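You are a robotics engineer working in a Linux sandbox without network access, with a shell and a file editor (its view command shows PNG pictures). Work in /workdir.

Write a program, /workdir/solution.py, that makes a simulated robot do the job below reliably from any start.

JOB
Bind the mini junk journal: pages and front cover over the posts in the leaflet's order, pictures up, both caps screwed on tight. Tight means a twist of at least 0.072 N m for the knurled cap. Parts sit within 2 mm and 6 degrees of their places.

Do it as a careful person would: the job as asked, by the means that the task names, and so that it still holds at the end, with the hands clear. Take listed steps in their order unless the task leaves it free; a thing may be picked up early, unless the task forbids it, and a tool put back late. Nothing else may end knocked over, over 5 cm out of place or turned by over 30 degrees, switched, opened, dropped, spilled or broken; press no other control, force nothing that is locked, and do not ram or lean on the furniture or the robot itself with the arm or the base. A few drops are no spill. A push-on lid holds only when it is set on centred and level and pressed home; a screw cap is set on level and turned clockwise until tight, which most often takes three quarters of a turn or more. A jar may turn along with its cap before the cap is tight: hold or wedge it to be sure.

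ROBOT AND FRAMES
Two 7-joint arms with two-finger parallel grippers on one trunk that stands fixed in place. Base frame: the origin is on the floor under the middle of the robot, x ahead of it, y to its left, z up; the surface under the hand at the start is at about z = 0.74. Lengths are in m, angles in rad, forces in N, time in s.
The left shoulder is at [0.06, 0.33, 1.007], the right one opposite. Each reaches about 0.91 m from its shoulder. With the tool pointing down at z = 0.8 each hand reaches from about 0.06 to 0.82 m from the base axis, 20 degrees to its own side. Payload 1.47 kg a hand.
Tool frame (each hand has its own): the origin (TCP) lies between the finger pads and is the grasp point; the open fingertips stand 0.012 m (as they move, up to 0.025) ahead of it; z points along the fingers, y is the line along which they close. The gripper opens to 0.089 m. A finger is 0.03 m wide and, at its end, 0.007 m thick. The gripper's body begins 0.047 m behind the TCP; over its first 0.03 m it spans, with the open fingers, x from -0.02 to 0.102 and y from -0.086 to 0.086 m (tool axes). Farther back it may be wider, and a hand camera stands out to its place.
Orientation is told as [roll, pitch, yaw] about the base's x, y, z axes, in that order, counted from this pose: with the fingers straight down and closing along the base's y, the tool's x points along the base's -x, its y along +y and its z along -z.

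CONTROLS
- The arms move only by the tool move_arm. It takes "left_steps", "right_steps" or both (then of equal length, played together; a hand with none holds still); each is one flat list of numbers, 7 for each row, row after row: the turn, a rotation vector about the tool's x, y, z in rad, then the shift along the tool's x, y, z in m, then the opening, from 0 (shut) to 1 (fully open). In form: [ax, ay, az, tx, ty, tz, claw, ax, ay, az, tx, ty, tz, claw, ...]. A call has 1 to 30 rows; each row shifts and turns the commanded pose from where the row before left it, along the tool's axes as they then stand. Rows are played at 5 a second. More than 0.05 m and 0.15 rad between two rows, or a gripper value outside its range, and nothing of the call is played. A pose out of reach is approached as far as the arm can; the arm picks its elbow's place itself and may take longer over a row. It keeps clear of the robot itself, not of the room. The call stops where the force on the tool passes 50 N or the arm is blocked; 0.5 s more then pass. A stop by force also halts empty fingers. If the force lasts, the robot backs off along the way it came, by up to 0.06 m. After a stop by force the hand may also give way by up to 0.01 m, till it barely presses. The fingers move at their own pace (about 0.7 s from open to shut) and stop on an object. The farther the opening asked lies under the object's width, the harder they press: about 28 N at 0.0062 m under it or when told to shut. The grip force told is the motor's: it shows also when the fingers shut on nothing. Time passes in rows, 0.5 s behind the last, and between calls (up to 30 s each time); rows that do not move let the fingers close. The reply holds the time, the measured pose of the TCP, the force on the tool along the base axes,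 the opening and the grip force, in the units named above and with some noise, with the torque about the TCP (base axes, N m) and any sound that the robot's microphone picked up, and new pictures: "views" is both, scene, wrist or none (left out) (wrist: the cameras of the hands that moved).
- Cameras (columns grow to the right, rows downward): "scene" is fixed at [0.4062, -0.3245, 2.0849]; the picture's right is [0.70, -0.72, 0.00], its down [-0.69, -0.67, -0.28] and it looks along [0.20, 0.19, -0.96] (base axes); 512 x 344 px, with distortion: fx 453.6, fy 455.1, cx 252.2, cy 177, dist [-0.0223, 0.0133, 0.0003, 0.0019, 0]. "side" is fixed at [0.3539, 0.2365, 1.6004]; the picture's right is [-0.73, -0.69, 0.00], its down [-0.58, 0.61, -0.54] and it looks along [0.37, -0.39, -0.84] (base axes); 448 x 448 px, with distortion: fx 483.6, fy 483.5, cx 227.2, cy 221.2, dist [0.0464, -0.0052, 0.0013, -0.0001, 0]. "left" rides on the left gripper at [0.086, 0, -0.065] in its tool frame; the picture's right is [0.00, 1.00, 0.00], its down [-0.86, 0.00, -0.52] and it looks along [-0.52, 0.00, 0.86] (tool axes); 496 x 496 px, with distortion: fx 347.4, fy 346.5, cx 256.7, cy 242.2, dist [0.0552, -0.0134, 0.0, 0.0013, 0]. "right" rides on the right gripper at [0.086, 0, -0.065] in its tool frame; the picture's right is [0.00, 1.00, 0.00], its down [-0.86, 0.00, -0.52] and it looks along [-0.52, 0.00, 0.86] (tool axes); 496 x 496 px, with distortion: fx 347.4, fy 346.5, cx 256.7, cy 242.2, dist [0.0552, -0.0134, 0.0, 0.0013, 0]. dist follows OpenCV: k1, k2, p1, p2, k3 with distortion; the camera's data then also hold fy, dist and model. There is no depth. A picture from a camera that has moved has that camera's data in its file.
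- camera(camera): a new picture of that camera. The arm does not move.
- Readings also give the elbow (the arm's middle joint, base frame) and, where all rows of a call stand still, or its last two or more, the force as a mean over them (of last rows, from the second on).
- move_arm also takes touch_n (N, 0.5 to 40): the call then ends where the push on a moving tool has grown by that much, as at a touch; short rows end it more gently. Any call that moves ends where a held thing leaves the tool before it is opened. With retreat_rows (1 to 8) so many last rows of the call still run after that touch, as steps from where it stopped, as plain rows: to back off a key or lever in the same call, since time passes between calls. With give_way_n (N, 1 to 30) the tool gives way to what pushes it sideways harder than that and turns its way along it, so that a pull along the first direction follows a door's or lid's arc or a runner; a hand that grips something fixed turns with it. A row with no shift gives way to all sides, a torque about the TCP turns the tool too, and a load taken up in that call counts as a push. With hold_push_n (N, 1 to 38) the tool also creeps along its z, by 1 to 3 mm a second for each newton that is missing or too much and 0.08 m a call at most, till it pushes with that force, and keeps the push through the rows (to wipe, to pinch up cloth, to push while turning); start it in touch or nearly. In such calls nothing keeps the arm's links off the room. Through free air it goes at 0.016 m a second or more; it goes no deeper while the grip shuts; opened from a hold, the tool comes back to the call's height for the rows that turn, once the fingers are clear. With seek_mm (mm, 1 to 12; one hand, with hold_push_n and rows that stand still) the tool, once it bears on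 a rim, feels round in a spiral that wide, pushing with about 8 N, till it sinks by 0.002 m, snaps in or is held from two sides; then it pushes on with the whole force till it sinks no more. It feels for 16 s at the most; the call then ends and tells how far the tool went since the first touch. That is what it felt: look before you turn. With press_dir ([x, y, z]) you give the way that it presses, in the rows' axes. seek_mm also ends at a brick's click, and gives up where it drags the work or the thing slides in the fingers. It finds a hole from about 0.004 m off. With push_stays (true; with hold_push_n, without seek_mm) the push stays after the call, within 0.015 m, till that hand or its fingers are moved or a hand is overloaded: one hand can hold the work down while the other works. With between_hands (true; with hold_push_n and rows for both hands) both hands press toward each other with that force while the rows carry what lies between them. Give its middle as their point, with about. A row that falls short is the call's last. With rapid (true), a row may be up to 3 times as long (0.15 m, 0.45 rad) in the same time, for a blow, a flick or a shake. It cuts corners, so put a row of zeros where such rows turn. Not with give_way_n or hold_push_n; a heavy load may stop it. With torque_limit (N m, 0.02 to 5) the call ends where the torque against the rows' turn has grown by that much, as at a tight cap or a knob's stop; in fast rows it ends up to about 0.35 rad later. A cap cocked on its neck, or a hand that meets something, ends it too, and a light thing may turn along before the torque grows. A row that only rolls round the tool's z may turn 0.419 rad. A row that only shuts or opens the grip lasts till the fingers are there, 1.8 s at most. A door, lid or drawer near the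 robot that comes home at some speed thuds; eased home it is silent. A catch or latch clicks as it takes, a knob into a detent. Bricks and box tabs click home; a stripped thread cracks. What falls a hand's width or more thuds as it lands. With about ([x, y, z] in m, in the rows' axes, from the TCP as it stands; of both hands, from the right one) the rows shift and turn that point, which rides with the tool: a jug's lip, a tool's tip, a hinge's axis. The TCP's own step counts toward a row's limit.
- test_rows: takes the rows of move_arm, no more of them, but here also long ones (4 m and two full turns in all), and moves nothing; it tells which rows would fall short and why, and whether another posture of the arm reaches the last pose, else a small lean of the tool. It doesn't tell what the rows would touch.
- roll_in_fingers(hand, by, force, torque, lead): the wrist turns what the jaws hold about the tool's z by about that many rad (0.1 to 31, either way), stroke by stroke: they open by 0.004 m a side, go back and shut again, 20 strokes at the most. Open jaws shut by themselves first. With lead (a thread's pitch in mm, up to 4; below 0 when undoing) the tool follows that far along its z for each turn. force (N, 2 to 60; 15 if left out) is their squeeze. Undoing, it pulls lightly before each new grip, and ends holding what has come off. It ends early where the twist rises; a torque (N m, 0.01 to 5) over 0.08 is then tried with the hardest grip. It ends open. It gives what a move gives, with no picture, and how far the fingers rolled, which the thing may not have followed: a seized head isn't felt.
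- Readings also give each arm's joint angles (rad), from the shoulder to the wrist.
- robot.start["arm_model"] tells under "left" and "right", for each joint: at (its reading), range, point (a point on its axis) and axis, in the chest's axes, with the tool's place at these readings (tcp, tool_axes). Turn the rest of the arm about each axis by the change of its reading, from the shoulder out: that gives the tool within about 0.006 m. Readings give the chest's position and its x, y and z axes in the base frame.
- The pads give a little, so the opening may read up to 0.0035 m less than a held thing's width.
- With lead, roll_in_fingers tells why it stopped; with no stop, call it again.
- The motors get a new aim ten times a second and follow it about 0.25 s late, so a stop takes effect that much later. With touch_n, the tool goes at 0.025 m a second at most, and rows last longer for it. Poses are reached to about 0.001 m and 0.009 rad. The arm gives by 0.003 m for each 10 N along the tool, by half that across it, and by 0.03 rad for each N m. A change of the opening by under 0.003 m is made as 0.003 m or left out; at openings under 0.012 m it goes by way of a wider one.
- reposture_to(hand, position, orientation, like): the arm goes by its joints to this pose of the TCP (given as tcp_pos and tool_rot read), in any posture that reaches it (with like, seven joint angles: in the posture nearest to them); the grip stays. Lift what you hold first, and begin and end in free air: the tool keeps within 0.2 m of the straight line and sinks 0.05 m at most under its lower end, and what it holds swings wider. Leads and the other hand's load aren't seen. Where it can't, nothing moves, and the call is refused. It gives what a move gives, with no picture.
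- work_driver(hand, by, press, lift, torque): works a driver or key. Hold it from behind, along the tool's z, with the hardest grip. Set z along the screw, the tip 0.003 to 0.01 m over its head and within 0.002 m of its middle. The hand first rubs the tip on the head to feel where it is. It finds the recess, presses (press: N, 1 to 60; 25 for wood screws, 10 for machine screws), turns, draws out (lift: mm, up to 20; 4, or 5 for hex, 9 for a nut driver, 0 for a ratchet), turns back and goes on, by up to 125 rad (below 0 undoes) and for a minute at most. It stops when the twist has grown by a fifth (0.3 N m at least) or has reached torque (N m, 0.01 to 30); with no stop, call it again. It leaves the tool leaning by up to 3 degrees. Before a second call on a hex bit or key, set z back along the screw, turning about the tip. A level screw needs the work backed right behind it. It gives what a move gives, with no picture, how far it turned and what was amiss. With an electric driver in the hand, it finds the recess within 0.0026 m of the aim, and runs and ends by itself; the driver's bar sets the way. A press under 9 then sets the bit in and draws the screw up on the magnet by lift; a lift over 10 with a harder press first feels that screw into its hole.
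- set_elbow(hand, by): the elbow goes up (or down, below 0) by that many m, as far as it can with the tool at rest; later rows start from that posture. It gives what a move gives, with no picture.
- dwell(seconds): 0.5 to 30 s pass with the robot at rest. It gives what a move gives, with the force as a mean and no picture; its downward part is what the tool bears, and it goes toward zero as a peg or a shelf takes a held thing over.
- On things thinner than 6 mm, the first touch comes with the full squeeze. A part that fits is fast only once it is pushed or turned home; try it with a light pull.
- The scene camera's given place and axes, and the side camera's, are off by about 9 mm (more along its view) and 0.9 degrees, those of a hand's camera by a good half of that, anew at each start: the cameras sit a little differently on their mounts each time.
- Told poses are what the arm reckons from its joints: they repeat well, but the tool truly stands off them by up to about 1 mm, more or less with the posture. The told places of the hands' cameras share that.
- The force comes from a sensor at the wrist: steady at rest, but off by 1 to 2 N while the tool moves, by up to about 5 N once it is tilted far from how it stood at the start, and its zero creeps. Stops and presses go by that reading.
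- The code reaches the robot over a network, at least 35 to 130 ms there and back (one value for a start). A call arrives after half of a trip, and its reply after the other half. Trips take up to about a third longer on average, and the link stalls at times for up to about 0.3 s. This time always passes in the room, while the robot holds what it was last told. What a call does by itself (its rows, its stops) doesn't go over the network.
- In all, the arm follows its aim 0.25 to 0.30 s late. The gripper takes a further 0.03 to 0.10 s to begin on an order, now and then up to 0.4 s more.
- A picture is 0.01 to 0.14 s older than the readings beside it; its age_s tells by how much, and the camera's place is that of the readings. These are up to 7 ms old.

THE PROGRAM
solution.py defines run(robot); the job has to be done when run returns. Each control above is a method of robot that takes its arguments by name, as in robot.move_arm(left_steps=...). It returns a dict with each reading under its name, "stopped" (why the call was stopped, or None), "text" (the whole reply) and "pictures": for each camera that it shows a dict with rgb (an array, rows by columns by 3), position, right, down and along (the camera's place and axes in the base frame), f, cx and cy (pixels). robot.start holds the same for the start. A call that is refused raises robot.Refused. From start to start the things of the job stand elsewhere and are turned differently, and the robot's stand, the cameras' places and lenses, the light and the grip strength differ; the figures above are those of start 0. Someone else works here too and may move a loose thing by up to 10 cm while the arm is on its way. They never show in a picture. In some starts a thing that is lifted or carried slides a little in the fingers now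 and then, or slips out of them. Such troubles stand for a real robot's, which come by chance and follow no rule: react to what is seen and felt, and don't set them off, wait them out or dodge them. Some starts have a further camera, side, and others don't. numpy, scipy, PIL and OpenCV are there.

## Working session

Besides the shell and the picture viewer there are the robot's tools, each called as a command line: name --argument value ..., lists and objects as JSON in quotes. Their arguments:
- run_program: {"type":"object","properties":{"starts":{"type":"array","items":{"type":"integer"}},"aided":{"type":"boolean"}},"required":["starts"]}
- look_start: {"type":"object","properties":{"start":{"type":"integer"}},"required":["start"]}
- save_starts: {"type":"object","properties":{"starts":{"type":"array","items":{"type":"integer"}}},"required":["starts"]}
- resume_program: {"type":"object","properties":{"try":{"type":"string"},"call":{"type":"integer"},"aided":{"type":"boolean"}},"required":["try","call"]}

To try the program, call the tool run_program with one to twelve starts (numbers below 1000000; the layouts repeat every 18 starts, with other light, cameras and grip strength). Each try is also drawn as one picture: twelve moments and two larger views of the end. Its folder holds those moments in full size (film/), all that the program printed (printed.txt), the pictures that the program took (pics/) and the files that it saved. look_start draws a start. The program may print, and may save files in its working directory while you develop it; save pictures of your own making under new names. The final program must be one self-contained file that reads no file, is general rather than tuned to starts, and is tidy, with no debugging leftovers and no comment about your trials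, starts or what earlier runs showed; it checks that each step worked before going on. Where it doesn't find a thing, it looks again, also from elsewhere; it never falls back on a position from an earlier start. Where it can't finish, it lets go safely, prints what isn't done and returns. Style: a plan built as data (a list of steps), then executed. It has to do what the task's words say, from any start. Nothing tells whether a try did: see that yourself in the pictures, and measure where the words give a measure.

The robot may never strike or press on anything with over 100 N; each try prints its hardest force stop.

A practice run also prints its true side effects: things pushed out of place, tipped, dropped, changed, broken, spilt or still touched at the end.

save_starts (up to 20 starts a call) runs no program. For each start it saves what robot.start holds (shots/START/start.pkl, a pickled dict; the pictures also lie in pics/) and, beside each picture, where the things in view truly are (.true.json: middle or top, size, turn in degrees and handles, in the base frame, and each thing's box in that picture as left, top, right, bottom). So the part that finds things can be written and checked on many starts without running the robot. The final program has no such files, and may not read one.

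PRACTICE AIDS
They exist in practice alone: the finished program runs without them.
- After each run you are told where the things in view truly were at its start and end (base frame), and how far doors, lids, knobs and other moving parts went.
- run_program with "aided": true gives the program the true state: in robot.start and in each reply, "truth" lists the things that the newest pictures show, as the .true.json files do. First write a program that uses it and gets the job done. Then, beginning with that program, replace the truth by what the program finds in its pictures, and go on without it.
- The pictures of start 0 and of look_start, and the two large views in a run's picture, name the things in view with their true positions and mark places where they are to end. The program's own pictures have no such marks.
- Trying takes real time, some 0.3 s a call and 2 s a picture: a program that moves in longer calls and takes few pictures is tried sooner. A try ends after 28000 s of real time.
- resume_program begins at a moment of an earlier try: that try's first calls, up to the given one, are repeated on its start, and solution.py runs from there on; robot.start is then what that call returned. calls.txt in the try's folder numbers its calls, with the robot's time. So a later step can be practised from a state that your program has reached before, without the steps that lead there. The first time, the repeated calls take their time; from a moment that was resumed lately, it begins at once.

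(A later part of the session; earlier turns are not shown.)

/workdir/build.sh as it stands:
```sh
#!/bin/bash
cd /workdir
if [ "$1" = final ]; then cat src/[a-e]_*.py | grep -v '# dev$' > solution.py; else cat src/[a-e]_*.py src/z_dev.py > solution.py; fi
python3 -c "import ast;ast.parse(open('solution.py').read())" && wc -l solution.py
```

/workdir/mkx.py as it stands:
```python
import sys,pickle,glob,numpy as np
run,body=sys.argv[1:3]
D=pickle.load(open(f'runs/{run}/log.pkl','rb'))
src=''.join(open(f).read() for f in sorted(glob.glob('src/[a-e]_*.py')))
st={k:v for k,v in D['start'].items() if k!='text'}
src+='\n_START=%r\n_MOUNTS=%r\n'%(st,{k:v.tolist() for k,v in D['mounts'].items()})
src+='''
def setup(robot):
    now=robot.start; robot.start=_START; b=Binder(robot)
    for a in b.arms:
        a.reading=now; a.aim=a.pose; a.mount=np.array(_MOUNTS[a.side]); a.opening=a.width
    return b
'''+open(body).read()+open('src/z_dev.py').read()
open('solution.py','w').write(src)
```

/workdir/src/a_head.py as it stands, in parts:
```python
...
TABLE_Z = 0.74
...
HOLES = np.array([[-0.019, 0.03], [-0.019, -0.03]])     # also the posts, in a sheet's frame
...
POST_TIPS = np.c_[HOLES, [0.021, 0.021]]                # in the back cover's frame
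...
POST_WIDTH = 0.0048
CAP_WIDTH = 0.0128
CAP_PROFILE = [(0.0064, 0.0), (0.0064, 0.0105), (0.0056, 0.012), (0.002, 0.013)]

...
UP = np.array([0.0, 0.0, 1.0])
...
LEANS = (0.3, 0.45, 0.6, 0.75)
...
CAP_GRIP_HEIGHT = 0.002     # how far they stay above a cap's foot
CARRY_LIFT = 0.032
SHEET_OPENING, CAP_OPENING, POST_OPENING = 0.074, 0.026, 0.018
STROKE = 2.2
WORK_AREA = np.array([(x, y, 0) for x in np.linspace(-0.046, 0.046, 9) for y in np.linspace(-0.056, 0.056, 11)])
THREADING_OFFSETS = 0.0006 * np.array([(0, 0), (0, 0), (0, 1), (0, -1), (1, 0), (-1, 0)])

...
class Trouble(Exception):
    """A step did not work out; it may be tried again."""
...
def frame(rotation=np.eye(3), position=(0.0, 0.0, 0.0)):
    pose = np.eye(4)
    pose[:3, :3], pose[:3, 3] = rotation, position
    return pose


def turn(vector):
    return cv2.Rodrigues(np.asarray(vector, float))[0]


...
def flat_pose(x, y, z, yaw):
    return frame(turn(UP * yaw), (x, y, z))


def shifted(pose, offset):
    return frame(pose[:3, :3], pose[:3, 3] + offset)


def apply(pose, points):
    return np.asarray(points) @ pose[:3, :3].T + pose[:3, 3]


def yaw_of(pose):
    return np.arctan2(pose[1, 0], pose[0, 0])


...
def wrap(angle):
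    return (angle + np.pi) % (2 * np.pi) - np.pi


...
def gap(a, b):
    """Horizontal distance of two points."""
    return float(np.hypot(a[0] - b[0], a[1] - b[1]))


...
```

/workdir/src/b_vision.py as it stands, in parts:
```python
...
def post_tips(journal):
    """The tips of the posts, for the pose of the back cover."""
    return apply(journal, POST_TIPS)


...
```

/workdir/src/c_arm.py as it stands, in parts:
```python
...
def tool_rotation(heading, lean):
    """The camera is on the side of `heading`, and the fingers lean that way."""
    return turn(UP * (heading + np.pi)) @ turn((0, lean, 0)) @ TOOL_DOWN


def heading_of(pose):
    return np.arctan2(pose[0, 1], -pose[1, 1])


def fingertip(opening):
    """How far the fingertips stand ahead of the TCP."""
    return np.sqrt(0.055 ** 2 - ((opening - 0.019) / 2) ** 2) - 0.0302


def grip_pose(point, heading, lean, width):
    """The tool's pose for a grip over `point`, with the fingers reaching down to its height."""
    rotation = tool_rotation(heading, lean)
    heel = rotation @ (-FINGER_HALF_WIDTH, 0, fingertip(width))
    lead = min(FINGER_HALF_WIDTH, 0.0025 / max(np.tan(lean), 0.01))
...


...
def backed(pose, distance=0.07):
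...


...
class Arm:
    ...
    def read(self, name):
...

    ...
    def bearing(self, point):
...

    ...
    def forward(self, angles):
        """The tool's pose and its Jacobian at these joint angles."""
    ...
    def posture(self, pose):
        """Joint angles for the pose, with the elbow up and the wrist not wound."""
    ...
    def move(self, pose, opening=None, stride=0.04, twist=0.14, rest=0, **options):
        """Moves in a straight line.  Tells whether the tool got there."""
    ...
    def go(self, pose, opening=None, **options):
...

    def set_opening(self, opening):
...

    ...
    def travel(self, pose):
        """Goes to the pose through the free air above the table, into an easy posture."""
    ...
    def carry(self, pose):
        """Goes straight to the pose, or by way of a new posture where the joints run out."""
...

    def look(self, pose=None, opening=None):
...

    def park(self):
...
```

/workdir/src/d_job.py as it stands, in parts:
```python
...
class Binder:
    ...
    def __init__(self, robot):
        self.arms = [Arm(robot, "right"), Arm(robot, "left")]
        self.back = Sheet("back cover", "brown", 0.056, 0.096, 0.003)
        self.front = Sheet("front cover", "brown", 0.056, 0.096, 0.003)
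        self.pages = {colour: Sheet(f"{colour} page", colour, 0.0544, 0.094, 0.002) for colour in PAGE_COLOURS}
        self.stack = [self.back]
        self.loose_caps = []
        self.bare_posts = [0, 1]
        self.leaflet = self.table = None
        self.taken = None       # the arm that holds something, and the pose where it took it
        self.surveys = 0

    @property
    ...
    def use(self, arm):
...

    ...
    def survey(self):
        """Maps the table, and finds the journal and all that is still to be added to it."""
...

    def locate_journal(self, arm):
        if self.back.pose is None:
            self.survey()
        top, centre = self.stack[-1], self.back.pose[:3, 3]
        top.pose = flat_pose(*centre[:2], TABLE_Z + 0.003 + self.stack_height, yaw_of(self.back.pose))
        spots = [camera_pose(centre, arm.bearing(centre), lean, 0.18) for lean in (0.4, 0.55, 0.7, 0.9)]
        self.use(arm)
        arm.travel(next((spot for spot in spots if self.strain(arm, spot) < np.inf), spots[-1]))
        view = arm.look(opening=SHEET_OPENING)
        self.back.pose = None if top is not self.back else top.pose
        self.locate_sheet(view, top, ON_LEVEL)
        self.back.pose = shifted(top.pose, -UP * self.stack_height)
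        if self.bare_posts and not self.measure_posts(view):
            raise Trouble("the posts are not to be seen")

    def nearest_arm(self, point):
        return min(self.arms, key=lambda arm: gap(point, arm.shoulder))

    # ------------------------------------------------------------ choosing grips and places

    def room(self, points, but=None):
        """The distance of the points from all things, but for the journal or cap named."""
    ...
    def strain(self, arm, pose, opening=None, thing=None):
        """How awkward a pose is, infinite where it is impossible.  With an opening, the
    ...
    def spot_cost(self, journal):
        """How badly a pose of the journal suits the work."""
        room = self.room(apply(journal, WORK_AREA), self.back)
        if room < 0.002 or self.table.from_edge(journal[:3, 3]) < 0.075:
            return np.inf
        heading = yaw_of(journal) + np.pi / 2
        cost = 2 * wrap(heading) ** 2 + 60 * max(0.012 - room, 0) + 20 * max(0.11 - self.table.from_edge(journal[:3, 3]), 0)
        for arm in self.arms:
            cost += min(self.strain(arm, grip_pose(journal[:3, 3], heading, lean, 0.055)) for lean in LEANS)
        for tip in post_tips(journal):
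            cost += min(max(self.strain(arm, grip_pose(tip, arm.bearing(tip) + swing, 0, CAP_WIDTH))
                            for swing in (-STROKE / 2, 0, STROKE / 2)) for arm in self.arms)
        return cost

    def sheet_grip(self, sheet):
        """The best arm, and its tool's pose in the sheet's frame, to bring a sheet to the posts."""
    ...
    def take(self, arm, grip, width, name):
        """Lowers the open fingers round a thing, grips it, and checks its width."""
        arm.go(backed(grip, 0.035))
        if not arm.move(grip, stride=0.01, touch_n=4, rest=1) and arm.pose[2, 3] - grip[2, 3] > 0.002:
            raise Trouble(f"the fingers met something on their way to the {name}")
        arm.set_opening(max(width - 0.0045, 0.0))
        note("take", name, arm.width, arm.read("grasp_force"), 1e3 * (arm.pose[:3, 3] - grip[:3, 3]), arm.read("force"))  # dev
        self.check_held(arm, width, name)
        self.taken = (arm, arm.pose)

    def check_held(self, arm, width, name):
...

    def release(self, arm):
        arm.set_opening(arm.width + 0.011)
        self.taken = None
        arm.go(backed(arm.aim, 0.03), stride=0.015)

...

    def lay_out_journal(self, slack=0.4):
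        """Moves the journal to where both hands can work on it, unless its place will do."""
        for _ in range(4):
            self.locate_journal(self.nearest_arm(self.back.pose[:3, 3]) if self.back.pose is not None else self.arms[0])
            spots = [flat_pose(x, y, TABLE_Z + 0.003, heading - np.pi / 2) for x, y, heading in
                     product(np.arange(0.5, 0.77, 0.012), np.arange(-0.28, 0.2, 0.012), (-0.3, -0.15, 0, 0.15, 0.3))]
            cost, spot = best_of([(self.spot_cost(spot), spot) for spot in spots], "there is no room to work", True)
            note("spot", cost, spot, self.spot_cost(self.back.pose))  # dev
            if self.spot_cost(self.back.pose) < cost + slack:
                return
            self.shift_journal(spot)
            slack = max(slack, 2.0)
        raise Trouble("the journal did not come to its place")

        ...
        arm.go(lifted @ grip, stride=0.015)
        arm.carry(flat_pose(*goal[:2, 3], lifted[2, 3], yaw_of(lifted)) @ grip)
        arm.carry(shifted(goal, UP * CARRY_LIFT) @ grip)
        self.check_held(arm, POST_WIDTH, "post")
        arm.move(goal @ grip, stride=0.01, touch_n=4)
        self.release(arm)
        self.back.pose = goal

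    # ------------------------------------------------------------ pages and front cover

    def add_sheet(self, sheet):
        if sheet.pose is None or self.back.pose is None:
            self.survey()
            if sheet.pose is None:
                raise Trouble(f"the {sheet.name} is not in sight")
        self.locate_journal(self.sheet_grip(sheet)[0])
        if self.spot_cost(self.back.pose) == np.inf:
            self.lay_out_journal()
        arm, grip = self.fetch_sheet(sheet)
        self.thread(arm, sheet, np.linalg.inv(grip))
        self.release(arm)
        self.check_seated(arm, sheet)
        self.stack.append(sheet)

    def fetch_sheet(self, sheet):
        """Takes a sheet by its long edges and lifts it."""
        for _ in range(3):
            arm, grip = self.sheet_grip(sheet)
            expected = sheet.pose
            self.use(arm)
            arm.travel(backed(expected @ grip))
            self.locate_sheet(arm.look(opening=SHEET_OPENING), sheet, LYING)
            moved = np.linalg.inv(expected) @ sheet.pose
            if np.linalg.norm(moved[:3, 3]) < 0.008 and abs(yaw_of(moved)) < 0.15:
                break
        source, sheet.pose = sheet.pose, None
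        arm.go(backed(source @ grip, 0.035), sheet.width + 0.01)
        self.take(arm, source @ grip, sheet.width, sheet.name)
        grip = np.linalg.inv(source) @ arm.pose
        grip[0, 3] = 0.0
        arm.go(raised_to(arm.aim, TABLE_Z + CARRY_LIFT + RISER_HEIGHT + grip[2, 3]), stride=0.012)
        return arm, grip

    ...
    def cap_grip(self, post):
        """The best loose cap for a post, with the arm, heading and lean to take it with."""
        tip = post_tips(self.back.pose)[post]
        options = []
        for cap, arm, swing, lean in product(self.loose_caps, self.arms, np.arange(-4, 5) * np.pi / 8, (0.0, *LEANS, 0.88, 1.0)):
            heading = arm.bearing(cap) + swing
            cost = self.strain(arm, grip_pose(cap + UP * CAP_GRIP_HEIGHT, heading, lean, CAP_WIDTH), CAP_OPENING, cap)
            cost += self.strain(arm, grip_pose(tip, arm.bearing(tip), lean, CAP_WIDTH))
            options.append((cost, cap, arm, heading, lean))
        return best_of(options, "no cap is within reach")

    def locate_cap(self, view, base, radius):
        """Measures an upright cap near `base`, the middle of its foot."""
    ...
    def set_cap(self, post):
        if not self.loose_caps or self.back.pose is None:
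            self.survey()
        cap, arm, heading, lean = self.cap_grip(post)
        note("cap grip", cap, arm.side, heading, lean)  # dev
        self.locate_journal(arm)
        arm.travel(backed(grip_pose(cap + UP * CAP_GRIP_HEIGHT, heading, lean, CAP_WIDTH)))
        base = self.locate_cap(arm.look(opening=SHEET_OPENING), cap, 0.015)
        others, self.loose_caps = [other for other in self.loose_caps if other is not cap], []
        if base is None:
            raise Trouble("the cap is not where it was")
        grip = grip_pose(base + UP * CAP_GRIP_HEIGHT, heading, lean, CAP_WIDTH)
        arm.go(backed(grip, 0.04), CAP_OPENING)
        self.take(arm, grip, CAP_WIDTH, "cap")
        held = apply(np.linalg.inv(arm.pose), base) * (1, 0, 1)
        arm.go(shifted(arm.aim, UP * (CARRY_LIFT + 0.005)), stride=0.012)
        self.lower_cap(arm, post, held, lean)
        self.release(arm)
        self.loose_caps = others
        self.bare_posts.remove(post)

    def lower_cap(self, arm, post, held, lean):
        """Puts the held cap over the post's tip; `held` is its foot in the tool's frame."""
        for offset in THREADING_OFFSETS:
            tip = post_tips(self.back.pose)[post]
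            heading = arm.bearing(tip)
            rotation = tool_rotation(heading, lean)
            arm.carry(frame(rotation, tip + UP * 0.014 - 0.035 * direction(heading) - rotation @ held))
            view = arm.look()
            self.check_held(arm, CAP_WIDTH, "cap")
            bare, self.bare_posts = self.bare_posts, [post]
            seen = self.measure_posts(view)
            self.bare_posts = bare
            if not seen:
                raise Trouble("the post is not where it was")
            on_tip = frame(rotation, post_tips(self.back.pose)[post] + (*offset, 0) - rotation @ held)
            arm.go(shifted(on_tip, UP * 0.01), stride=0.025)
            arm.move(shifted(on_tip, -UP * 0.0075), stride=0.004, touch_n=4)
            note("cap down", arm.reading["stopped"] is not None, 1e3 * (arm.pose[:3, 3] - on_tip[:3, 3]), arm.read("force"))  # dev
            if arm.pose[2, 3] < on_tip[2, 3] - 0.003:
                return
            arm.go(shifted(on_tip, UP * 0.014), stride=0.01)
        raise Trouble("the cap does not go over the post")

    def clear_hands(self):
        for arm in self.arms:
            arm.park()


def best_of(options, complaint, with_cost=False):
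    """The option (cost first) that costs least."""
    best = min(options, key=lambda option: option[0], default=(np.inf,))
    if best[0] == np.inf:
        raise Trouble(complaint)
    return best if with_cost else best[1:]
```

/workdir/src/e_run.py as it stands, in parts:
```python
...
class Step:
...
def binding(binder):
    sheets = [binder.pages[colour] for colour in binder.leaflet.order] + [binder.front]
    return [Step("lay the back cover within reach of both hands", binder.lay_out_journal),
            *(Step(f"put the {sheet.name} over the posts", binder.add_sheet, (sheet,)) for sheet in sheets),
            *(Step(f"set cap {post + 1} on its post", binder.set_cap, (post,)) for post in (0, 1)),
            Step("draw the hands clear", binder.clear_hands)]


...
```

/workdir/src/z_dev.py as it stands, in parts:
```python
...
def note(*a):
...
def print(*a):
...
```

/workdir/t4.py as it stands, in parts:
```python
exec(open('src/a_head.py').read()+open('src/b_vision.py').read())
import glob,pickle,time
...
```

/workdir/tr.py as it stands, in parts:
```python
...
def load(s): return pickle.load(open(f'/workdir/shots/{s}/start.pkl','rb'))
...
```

View /workdir/v/a.png

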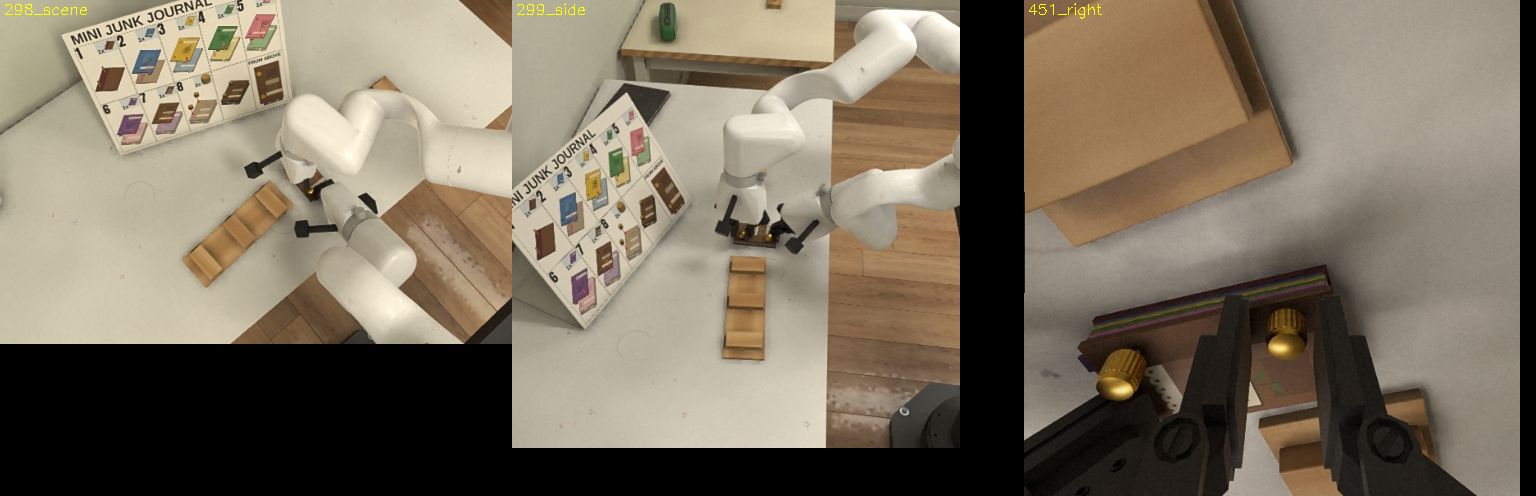

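```bash
cd /workdir && python3 - <<'E'
import pickle
for r in('012','013'):
    L=pickle.load(open(f'runs/{r}_start1/log.pkl','rb'))['log']
    print({k for e in L for k in e[3] if not k.startswith(('left','right','chest'))})
print([t for t in L[-1][3]['truth'] if 'cap' in t['name']][0])
E
cat > x1.py <<'E'
def run(robot):
    b=setup(robot); a,l=b.arms
    def tr():
        r=robot.camera(camera='right'); return [t['yaw'] for t in r['truth'] if t['name'][:4]=='knur' and t['centre'][0]>.65]
    g=a.aim; note(tr())
    for lim in (.02,.02,.03,.04,.05,.06,.072,.072,.085,.1,.1,.12,.12,.14,.14,.16):
        a.set_opening(0); m0=a.read('moment')[2]; y0=yaw_of(a.pose)
        a.move(a.aim@flat_pose(0,0,0,.85),twist=.03,torque_limit=lim)
        s=a.reading['stopped'];m1=a.read('moment')[2];y1=yaw_of(a.pose)
        a.reading=robot.dwell(seconds=1.5); m2=a.read('moment')[2]
        a.set_opening(.02); m3=a.read('moment')[2]; a.move(g,rest=1)
        note('lim',lim,s is not None,'hand',np.degrees(wrap(y1-y0)),'M',m0,m1,m2,m3,'cap',tr())
E
python3 mkx.py 009_start1 x1.py; sed -n '312,316p' runs/012_start1/calls.txt
```

```text
{'taken', 'stopped', 'pictures', 'truth', 'time'}
{'taken', 'strokes', 'stopped', 'pictures', 'fingers rolled', 'truth', 'time'}
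{'name': 'knurled cap', 'centre': [0.68, -0.098, 0.762], 'size': [0.013, 0.013, 0.013], 'yaw': 168.0, 'tilt': 0, 'foot_top_z': [0.756, 0.769]}
312 541.7 s move_arm
313 543.1 s move_arm
314 547.2 s move_arm
315 547.2 s camera
316 548.7 s move_arm
```

resume_program --try "012_start1" --call 315 --aided true

```text
start 1: the program ran to its end; ended at 732 s after 97 calls; force stops 0; side effects: journal front is still touched; picture: runs/014_start1/film.png
truly, at the start (base frame, m): back cover middle [0.716, -0.111, 0.752], turned -108.0 degrees; blue journal page middle [0.679, -0.299, 0.759], turned -89.0 degrees; yellow journal page middle [0.651, -0.014, 0.759], turned -86.0 degrees; green journal page middle [0.68, -0.394, 0.759], turned -89.0 degrees; pink journal page middle [0.637, 0.175, 0.759], turned -86.0 degrees; purple journal page middle [0.678, -0.204, 0.759], turned -89.0 degrees; front cover middle [0.648, 0.081, 0.759], turned -86.0 degrees; knurled cap middle [0.73, 0.123, 0.747], turned -156.0 degrees; knurled cap middle [0.783, -0.175, 0.747], turned 176.0 degrees; drying board middle [0.683, -0.298, 0.749], turned -89.0 degrees; drying board middle [0.648, 0.081, 0.749], turned -86.0 degrees
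truly, at the end (base frame, m): back cover middle [0.648, -0.114, 0.752], turned -91.0 degrees; blue journal page middle [0.644, -0.114, 0.744], turned -91.0 degrees; yellow journal page middle [0.645, -0.114, 0.746], turned -91.0 degrees; green journal page middle [0.645, -0.114, 0.748], turned -91.0 degrees; pink journal page middle [0.645, -0.114, 0.75], turned -91.0 degrees; purple journal page middle [0.645, -0.114, 0.752], turned -91.0 degrees; front cover middle [0.649, -0.114, 0.754], turned -91.0 degrees; knurled cap middle [0.679, -0.095, 0.762], turned 173.0 degrees; knurled cap middle [0.619, -0.094, 0.765], turned -173.0 degrees; drying board middle [0.648, 0.081, 0.749], turned -86.0 degrees; drying board middle [0.683, -0.298, 0.749], turned -89.0 degrees; leaflet middle [0.974, -0.047, 0.873], turned -110.0 degrees
```

```bash
cd /workdir && grep -v STOP runs/014_start1/notes.txt | cut -c1-200; grep STOP runs/014_start1/notes.txt | head -2
```

```text
1 0s [5.0]
7 0s lim 0.0200 False hand -48.7 M 0.0100 -0.0100 0.0000 0.0000 cap [-44.0]
13 0s lim 0.0200 False hand -48.5 M 0.0000 -0.0100 0.0000 0.0000 cap [-93.0]
19 0s lim 0.0300 True hand -22.2 M -0.0100 0.0200 0.0100 0.0000 cap [-115.0]
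25 0s lim 0.0400 True hand -3.4 M 0.0000 -0.0100 0.0000 0.0100 cap [-118.0]
31 0s lim 0.0500 True hand -3.2 M 0.0000 -0.0200 -0.0100 0.0000 cap [-122.0]
37 0s lim 0.0600 True hand -16.7 M 0.0300 -0.0300 -0.0100 0.0000 cap [-138.0]
43 0s lim 0.0720 True hand -0.917 M -0.0100 -0.0300 -0.0100 0.0000 cap [-139.0]
49 0s lim 0.0720 True hand -0.974 M 0.0000 -0.0600 0.0000 0.0000 cap [-140.0]
55 0s lim 0.0850 True hand -2.4 M -0.0100 -0.0400 0.0000 0.0000 cap [-141.0]
61 0s lim 0.100 True hand -6.5 M 0.0100 -0.0300 -0.0100 0.0000 cap [-146.0]
67 0s lim 0.100 True hand -10.4 M 0.0100 -0.0400 -0.0100 0.0000 cap [-149.0]
73 0s lim 0.120 True hand -15.4 M 0.0000 -0.0400 -0.0100 0.0000 cap [-152.0]
79 0s lim 0.120 True hand -21.3 M 0.0000 -0.0500 -0.0100 0.0000 cap [-156.0]
85 0s lim 0.140 False hand -48.6 M 0.0000 0.0600 0.0500 0.0000 cap [-169.0]
91 0s lim 0.140 False hand -48.5 M 0.0100 0.0700 0.0300 0.0000 cap [-179.0]
97 0s lim 0.160 False hand -48.4 M 0.0000 0.0500 0.0400 0.0000 cap [173.0]
15 591s STOP stopped in row 14 (right hand): the torque grew by the amount asked; the commanded pose is now the measured one
21 599s STOP stopped in row 3 (right hand): the torque grew by the amount asked; the commanded pose is now the measured one
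```

```bash
cd /workdir && python3 - <<'E'
p='src/d_job.py';s=open(p).read()
def rep(a,b,cnt=1):
    global s
    assert s.count(a)>=1,a
    s=s.replace(a,b,cnt)
rep("""        self.bare_posts = [0, 1]
""","""        self.bare_posts = [0, 1]
        self.tight_posts = []
        self.turned = [0.0, 0.0]
        self.far_post = 0
""")
rep("heading = yaw_of(journal) + np.pi / 2\n","heading = yaw_of(journal) + np.pi / 2 + np.pi * self.far_post\n")
rep("""        for tip in post_tips(journal):
            cost += min(max(self.strain(arm, grip_pose(tip, arm.bearing(tip) + swing, 0, CAP_WIDTH))
                            for swing in (-STROKE / 2, 0, STROKE / 2)) for arm in self.arms)
        return cost
""","""        return cost + min(self.screwing_strain(arm, post_tips(journal)[self.far_post]) for arm in self.arms)

    def screwing_strain(self, arm, tip):
        return max(self.strain(arm, grip_pose(tip, arm.bearing(tip) + swing, 0, CAP_WIDTH))
                   for swing in (-STROKE / 2, 0, STROKE / 2))
""")
a=s.index("    def lay_out_journal");b=s.index("    # ------------------------------------------------------------ pages and front cover")
s=s[:a]+'''    def lay_out_journal(self, far_post):
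        """Lays the journal lengthwise where both hands can work on it, this post farthest."""
        self.far_post = far_post
        for slack in (0.4, 2.0, 2.0, 2.0):
            self.locate_journal()
            spots = [flat_pose(x, y, TABLE_Z + 0.003, heading - np.pi / 2 - np.pi * far_post) for x, y, heading in
                     product(np.arange(0.5, 0.77, 0.012), np.arange(-0.28, 0.2, 0.012), (-0.3, -0.15, 0, 0.15, 0.3))]
            spot, = best_of([(self.spot_cost(spot), spot) for spot in spots], "there is no room to work")
            note("spot", self.spot_cost(spot), spot, self.spot_cost(self.back.pose))  # dev
            if self.spot_cost(self.back.pose) < self.spot_cost(spot) + slack:
                return
            self.shift_journal(spot)
        raise Trouble("the journal did not come to its place")

    def check_journal(self, arm=None):
        """Measures the journal, and lays it out again if it has been moved to a bad place."""
        self.locate_journal(arm)
        if self.spot_cost(self.back.pose) == np.inf:
            self.lay_out_journal(self.far_post)
            self.locate_journal(arm)

    def shift_journal(self, spot):
        """Carries the journal by a post or a tight cap to the spot, or turns it part of the way."""
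        height = max(POST_TIPS[0, 2] - 0.014, self.stack_height + CAP_GRIP_HEIGHT)
        width = CAP_WIDTH if self.tight_posts else POST_WIDTH
        swing = wrap(yaw_of(spot) - yaw_of(self.back.pose))
        options = []
        for arm, post, heading, lean, share in product(self.arms, self.tight_posts or self.bare_posts,
                                                       np.arange(16) * np.pi / 8, (0.0, *LEANS), (1.0, 0.5, 0.0)):
            grip = grip_pose(np.array([*HOLES[post], height]), heading, lean, width)
            goal = flat_pose(*spot[:3, 3], yaw_of(self.back.pose) + share * swing)
            cost = sum(self.strain(arm, pose @ grip, width + SIDE_PLAY, self.back) for pose in (self.back.pose, goal))
            cost += 3 * (1 - share) + 500 * max(0.004 - self.room(apply(goal, COVER_AREA), self.back), 0)
            options.append((cost, arm, grip, goal))
        arm, grip, goal = best_of(options, "the journal is out of reach")
        note("shift", arm.side, heading_of(self.back.pose @ grip), heading_of(goal @ grip), np.arccos(-grip[2, 2]))  # dev
        self.use(arm)
        source, self.back.pose = self.back.pose, None
        arm.travel(backed(source @ grip))
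        self.take(arm, source @ grip, width, "journal")
        grip = np.linalg.inv(source) @ arm.pose
        goal = flat_pose(*goal[:2, 3], source[2, 3], yaw_of(goal))
        arm.go(shifted(arm.aim, UP * CARRY_LIFT), stride=0.015)
        start = heading_of(arm.aim) - arm.bearing(goal[:3, 3])
        swing = wrap(heading_of(goal @ grip) - arm.bearing(goal[:3, 3])) - wrap(start)
        for share in (0.0, 0.33, 0.67, 1.0):
            arm.carry(flat_pose(*goal[:2, 3], source[2, 3] + CARRY_LIFT, yaw_of(source) + share * swing) @ grip)
            self.check_held(arm, width, "journal")
        arm.move(goal @ grip, stride=0.01, touch_n=4)
        self.release(arm)
        self.back.pose = goal

'''+s[b:]
rep("""        self.locate_journal(self.sheet_grip(sheet)[0])
        if self.spot_cost(self.back.pose) == np.inf:
            self.lay_out_journal()
""","""        self.check_journal(self.sheet_grip(sheet)[0])
""")
rep("""    def locate_journal(self, arm):
        if self.back.pose is None:
            self.survey()
        top, centre = self.stack[-1], self.back.pose[:3, 3]
""","""    def locate_journal(self, arm=None):
        if self.back.pose is None:
            self.survey()
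        top, centre = self.stack[-1], self.back.pose[:3, 3]
        arm = arm or min(self.arms, key=lambda arm: gap(centre, arm.shoulder))
""")
rep("""    def nearest_arm(self, point):
        return min(self.arms, key=lambda arm: gap(point, arm.shoulder))

""","")
rep("""        arm.go(backed(grip, 0.035))
        if not""","""        arm.go(backed(grip, 0.04), width + SIDE_PLAY)
        if not""")
rep("""        arm.go(backed(source @ grip, 0.035), sheet.width + 0.01)
""","")
rep("""        arm.go(backed(grip, 0.04), CAP_OPENING)
""","")
rep("CAP_WIDTH), CAP_OPENING, cap)","CAP_WIDTH), CAP_WIDTH + SIDE_PLAY, cap)")
rep("arm.width + 0.011","arm.width + SIDE_PLAY",5)
rep("""        self.locate_journal(arm)
        arm.travel(backed(grip_pose(cap""","""        self.check_journal(arm)
        arm.travel(backed(grip_pose(cap""")
rep("on_tip[2, 3] - 0.003:","on_tip[2, 3] - 0.0018:")
rep('''    def clear_hands(self):''','''    def screw_cap(self, post):
        """One hand holds the journal down while the other screws the cap on, and tries it."""
        self.check_journal()
        tip = post_tips(self.back.pose)[post]
        arm, holder = sorted(self.arms, key=lambda arm: self.screwing_strain(arm, tip))
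        foot = self.back.pose[2, 3] + self.stack_height + THREAD_TRAVEL * max(1 - self.turned[post] / THREAD_TURN, 0)
        base, heading = np.array([*tip[:2], foot]), arm.bearing(tip)
        self.use(arm)
        arm.travel(backed(grip_pose(base, heading, 0, CAP_WIDTH), 0.08))
        arm.set_opening(CAP_WIDTH + SIDE_PLAY)
        self.hold_journal(holder, post)
        base = self.locate_cap(arm.look(), base, 0.008)
        if base is None:
            raise Trouble("the cap is not on its post")
        grip = grip_pose(np.array([*base[:2], self.back.pose[2, 3] + self.stack_height + 0.004]), heading + STROKE / 2, 0, CAP_WIDTH)
        arm.go(backed(grip, 0.02))
        arm.go(grip, stride=0.01, touch_n=5)
        while not self.is_tight(arm, grip, post):
            if self.turned[post] > 2 * THREAD_TURN:
                raise Trouble("the cap does not get tight")
        self.tight_posts.append(post)
        arm.go(backed(grip, 0.08))
        holder.go(shifted(backed(holder.pose, 0.02), UP * 0.02), stride=0.015)
        holder.go(backed(holder.aim, 0.08))
        holder.park()

    def hold_journal(self, arm, post):
        """Presses on the cover's end away from the post, with the camera turned to the side."""
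        spot = apply(self.back.pose, (0.008, -0.04 * np.sign(HOLES[post, 1]), self.stack_height))
        toward = post_tips(self.back.pose)[post] - spot
        options = []
        for swing, roll in product(np.linspace(-0.7, 0.7, 5), (-np.pi / 2, np.pi / 2)):
            rotation = tool_rotation(np.arctan2(toward[1], toward[0]) + swing, 0.8) @ turn(UP * roll)
            lowest = min((rotation @ (0, side * 0.007, fingertip(0)) for side in (-1, 1)), key=lambda point: point[2])
            pose = frame(rotation, spot - lowest)
            angles = arm.posture(pose)
            margin = min((angles - arm.limits[:, 0]).min(), (arm.limits[:, 1] - angles).min())
            if np.linalg.norm(arm.forward(angles)[0] - pose) < 0.01:
                options.append((abs(swing) + 3 * max(0.7 - margin, 0) + abs(angles[2]), pose))
        pose, = best_of(options, "no hand can hold the journal")
        arm.travel(backed(pose, 0.12))
        arm.go(shifted(pose, UP * 0.015), 0.0, stride=0.025)
        arm.move(shifted(pose, -UP * 0.006), stride=0.005, touch_n=4)
        arm.move(arm.aim, rest=8, hold_push_n=10, push_stays=True, press_dir=(-arm.aim[2, :3]).tolist())
        note("hold", arm.side, arm.read("joint angles"), 1e3 * (arm.pose - pose)[:3, 3], arm.read("force"))  # dev
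        if abs(arm.pose[2, 3] - pose[2, 3]) > 0.008 or arm.read("force")[2] < 5:
            raise Trouble("the holding hand does not bear on the journal")

    def stroke(self, arm, grip, angle, twist, torque):
        """Turns the cap clockwise with a fresh grip: (how far, whether the torque was reached)."""
        arm.set_opening(0.0)
        if abs(arm.width - CAP_WIDTH) > 0.003:
            raise Trouble("the cap is not between the fingers")
        before = heading_of(arm.pose)
        arm.move(arm.aim @ flat_pose(0, 0, 0, angle), twist=twist, torque_limit=torque)
        turned, reached = wrap(before - heading_of(arm.pose)), "torque" in (arm.reading["stopped"] or "")
        note("stroke", torque, turned, reached, arm.read("moment")[2], arm.read("force"), arm.read("grasp_force"))  # dev
        arm.set_opening(CAP_WIDTH + SIDE_PLAY)
        arm.go(grip, rest=1)
        return turned, reached

    def is_tight(self, arm, grip, post):
        """Gives the cap a stroke; once it resists, draws it up and tries it with a slow twist."""
        turned, resists = self.stroke(arm, grip, STROKE, 0.14, 0.05)
        self.turned[post] += max(turned, 0.5)
        if not resists:
            return False
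        for _ in range(2):
            self.stroke(arm, grip, 0.8, 0.03, DRAWING_TORQUE)
        turned, resists = self.stroke(arm, grip, 0.3, 0.03, PROOF_TORQUE)
        return resists and turned < 0.15

    def clear_hands(self):''')
rep('''def best_of(options, complaint, with_cost=False):''','''def best_of(options, complaint):''')
rep("return best if with_cost else best[1:]","return best[1:]")
open(p,'w').write(s)
p='src/a_head.py';s=open(p).read()
rep("SHEET_OPENING, CAP_OPENING, POST_OPENING = 0.074, 0.026, 0.018\nSTROKE = 2.2\n","""SHEET_OPENING = 0.074
SIDE_PLAY = 0.011           # how much wider than a thing the fingers open
STROKE = 2.0
DRAWING_TORQUE = 0.11       # N m; a cap is drawn up with this twist ...
PROOF_TORQUE = 0.082        # ... and must then stand this one (tight is 0.072)
""")
rep("CAP_PROFILE =","THREAD_TRAVEL, THREAD_TURN = 0.0027, 24.0               # from setting a cap on to its seat\nCAP_PROFILE =")
rep("THREADING_OFFSETS =","COVER_AREA = WORK_AREA * (0.61, 0.9, 1)\nTHREADING_OFFSETS =")
open(p,'w').write(s)
p='src/e_run.py';s=open(p).read()
rep("""    return [Step("lay the back cover within reach of both hands", binder.lay_out_journal),
""","""    return [Step("lay the back cover within reach of both hands", binder.lay_out_journal, (0,)),
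""")
rep("""            *(Step(f"set cap {post + 1} on its post", binder.set_cap, (post,)) for post in (0, 1)),
""","""            Step("set the first cap on its post", binder.set_cap, (0,)),
            Step("screw the first cap tight", binder.screw_cap, (0,)),
            Step("turn the journal round", binder.lay_out_journal, (1,)),
            Step("set the second cap on its post", binder.set_cap, (1,)),
            Step("screw the second cap tight", binder.screw_cap, (1,)),
""")
open(p,'w').write(s)
E
./build.sh
```

```text
1397 solution.py
```

run_program --starts '[0,2,3,6]'

```text
start 0: the program ran to its end; ended at 796 s after 454 calls; force stops 0; side effects: none; picture: runs/015_start0/film.png
truly, at the start (base frame, m): back cover middle [0.683, -0.174, 0.752], turned -20.0 degrees; blue journal page middle [0.733, -0.403, 0.759], turned -97.0 degrees; yellow journal page middle [0.747, -0.015, 0.759], turned -62.0 degrees; green journal page middle [0.722, -0.498, 0.759], turned -97.0 degrees; pink journal page middle [0.658, 0.152, 0.759], turned -62.0 degrees; purple journal page middle [0.745, -0.309, 0.759], turned -97.0 degrees; front cover middle [0.706, 0.07, 0.759], turned -62.0 degrees; knurled cap middle [0.861, 0.005, 0.747], turned -170.0 degrees; knurled cap middle [0.754, -0.213, 0.747], turned -10.0 degrees; drying board middle [0.737, -0.404, 0.749], turned -97.0 degrees; drying board middle [0.706, 0.07, 0.749], turned -62.0 degrees
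truly, at the end (base frame, m): back cover middle [0.651, -0.09, 0.752], turned -91.0 degrees; blue journal page middle [0.648, -0.09, 0.744], turned -91.0 degrees; yellow journal page middle [0.648, -0.09, 0.746], turned -91.0 degrees; green journal page middle [0.648, -0.09, 0.748], turned -91.0 degrees; pink journal page middle [0.648, -0.09, 0.75], turned -91.0 degrees; purple journal page middle [0.648, -0.09, 0.752], turned -91.0 degrees; front cover middle [0.652, -0.09, 0.754], turned -91.0 degrees; knurled cap middle [0.861, 0.005, 0.747], turned -170.0 degrees; knurled cap middle [0.682, -0.071, 0.762], turned 4.0 degrees; drying board middle [0.706, 0.07, 0.749], turned -62.0 degrees; drying board middle [0.737, -0.404, 0.749], turned -97.0 degrees; leaflet middle [1.055, -0.073, 0.873], turned -82.0 degrees
put the front cover over the posts: the right arm fell short of a pose
put the front cover over the posts: the front cover is not where it was
screw the first cap tight: the cap is not on its post
screw the first cap tight: the left arm fell short of a pose
screw the first cap tight: the cap is not on its post
screw the first cap tight: the left arm fell short of a pose
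screw the first cap tight: the left arm fell short of a pose
Not done: screw the first cap tight; turn the journal round; set the second cap on its post; screw the second cap tight; draw the hands clear.

start 2: the program ran to its end; ended at 749 s after 423 calls; force stops 0; side effects: none; picture: runs/015_start2/film.png
truly, at the start (base frame, m): back cover middle [0.687, -0.065, 0.752], turned -111.0 degrees; blue journal page middle [0.634, -0.293, 0.759], turned -112.0 degrees; yellow journal page middle [0.551, -0.088, 0.759], turned -89.0 degrees; green journal page middle [0.599, -0.382, 0.759], turned -112.0 degrees; pink journal page middle [0.548, 0.102, 0.759], turned -89.0 degrees; purple journal page middle [0.669, -0.205, 0.759], turned -112.0 degrees; front cover middle [0.553, 0.007, 0.759], turned -89.0 degrees; knurled cap middle [0.678, 0.097, 0.747], turned -24.0 degrees; knurled cap middle [0.75, -0.224, 0.747], turned 81.0 degrees; drying board middle [0.553, 0.007, 0.749], turned -89.0 degrees; drying board middle [0.638, -0.295, 0.749], turned -112.0 degrees
truly, at the end (base frame, m): back cover middle [0.656, -0.099, 0.752], turned -88.0 degrees; blue journal page middle [0.652, -0.099, 0.744], turned -88.0 degrees; yellow journal page middle [0.652, -0.099, 0.746], turned -87.0 degrees; green journal page middle [0.652, -0.099, 0.748], turned -87.0 degrees; pink journal page middle [0.652, -0.099, 0.75], turned -87.0 degrees; purple journal page middle [0.652, -0.099, 0.752], turned -87.0 degrees; front cover middle [0.656, -0.099, 0.754], turned -87.0 degrees; knurled cap middle [0.685, -0.079, 0.762], turned -28.0 degrees; knurled cap middle [0.75, -0.224, 0.747], turned 81.0 degrees; drying board middle [0.553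, 0.007, 0.749], turned -89.0 degrees; drying board middle [0.638, -0.295, 0.749], turned -112.0 degrees; leaflet middle [0.957, -0.01, 0.873], turned -107.0 degrees
put the front cover over the posts: the front cover is not where it was
screw the first cap tight: the left arm fell short of a pose
screw the first cap tight: the left arm fell short of a pose
screw the first cap tight: stopped (right hand): the arm was blocked; the commanded pose is now the measured one
screw the first cap tight: the left arm fell short of a pose
screw the first cap tight: the left arm fell short of a pose
Not done: screw the first cap tight; turn the journal round; set the second cap on its post; screw the second cap tight; draw the hands clear.

start 3: the program ran to its end; ended at 715 s after 377 calls; force stops 0; side effects: none; picture: runs/015_start3/film.png
truly, at the start (base frame, m): back cover middle [0.721, -0.204, 0.752], turned -80.0 degrees; blue journal page middle [0.651, -0.433, 0.759], turned -106.0 degrees; yellow journal page middle [0.632, -0.107, 0.759], turned -69.0 degrees; green journal page middle [0.624, -0.524, 0.759], turned -106.0 degrees; pink journal page middle [0.563, 0.07, 0.759], turned -69.0 degrees; purple journal page middle [0.677, -0.341, 0.759], turned -106.0 degrees; front cover middle [0.601, -0.017, 0.759], turned -69.0 degrees; knurled cap middle [0.717, -0.074, 0.747], turned 175.0 degrees; knurled cap middle [0.807, -0.273, 0.747], turned 175.0 degrees; drying board middle [0.601, -0.017, 0.749], turned -69.0 degrees; drying board middle [0.654, -0.434, 0.749], turned -106.0 degrees
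truly, at the end (base frame, m): back cover middle [0.588, 0.178, 0.752], turned -91.0 degrees; blue journal page middle [0.585, 0.178, 0.744], turned -91.0 degrees; yellow journal page middle [0.585, 0.178, 0.746], turned -91.0 degrees; green journal page middle [0.585, 0.178, 0.748], turned -91.0 degrees; pink journal page middle [0.585, 0.178, 0.75], turned -91.0 degrees; purple journal page middle [0.585, 0.178, 0.752], turned -91.0 degrees; front cover middle [0.589, 0.178, 0.754], turned -91.0 degrees; knurled cap middle [0.619, 0.196, 0.762], turned -152.0 degrees; knurled cap middle [0.807, -0.273, 0.747], turned 175.0 degrees; drying board middle [0.601, -0.017, 0.749], turned -69.0 degrees; glue bottle middle [1.05, 0.28, 0.827], turned -105.0 degrees
put the front cover over the posts: the front cover is not between the fingers
screw the first cap tight: the cap is not on its post
screw the first cap tight: the cap is not on its post
screw the first cap tight: the cap is not on its post
screw the first cap tight: the cap is not on its post
screw the first cap tight: the right arm fell short of a pose
Not done: screw the first cap tight; turn the journal round; set the second cap on its post; screw the second cap tight; draw the hands clear.

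start 6: the program ran to its end; ended at 918 s after 470 calls; force stops 0; side effects: none; picture: runs/015_start6/film.png
truly, at the start (base frame, m): back cover middle [0.636, -0.07, 0.752], turned -22.0 degrees; blue journal page middle [0.644, -0.306, 0.759], turned -88.0 degrees; yellow journal page middle [0.662, 0.056, 0.759], turned -103.0 degrees; green journal page middle [0.647, -0.401, 0.759], turned -88.0 degrees; pink journal page middle [0.704, 0.242, 0.759], turned -103.0 degrees; purple journal page middle [0.641, -0.212, 0.759], turned -88.0 degrees; front cover middle [0.687, 0.148, 0.759], turned -103.0 degrees; knurled cap middle [0.823, 0.017, 0.747], turned 92.0 degrees; knurled cap middle [0.848, -0.138, 0.747], turned -156.0 degrees; drying board middle [0.648, -0.306, 0.749], turned -88.0 degrees; drying board middle [0.687, 0.148, 0.749], turned -103.0 degrees
truly, at the end (base frame, m): back cover middle [0.659, -0.08, 0.752], turned -87.0 degrees; blue journal page middle [0.655, -0.08, 0.744], turned -87.0 degrees; yellow journal page middle [0.655, -0.08, 0.746], turned -87.0 degrees; green journal page middle [0.655, -0.08, 0.748], turned -87.0 degrees; pink journal page middle [0.655, -0.08, 0.75], turned -87.0 degrees; purple journal page middle [0.655, -0.08, 0.752], turned -87.0 degrees; front cover middle [0.659, -0.08, 0.754], turned -87.0 degrees; knurled cap middle [0.823, 0.017, 0.747], turned 92.0 degrees; knurled cap middle [0.688, -0.06, 0.762], turned -153.0 degrees; drying board middle [0.648, -0.306, 0.749], turned -88.0 degrees; drying board middle [0.687, 0.148, 0.749], turned -103.0 degrees; leaflet middle [0.986, -0.136, 0.873], turned -88.0 degrees
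put the front cover over the posts: the front cover is not where it was
screw the first cap tight: the left arm fell short of a pose
screw the first cap tight: the left arm fell short of a pose
screw the first cap tight: the left arm fell short of a pose
screw the first cap tight: the left arm fell short of a pose
screw the first cap tight: the left arm fell short of a pose
Not done: screw the first cap tight; turn the journal round; set the second cap on its post; screw the second cap tight; draw the hands clear.
```

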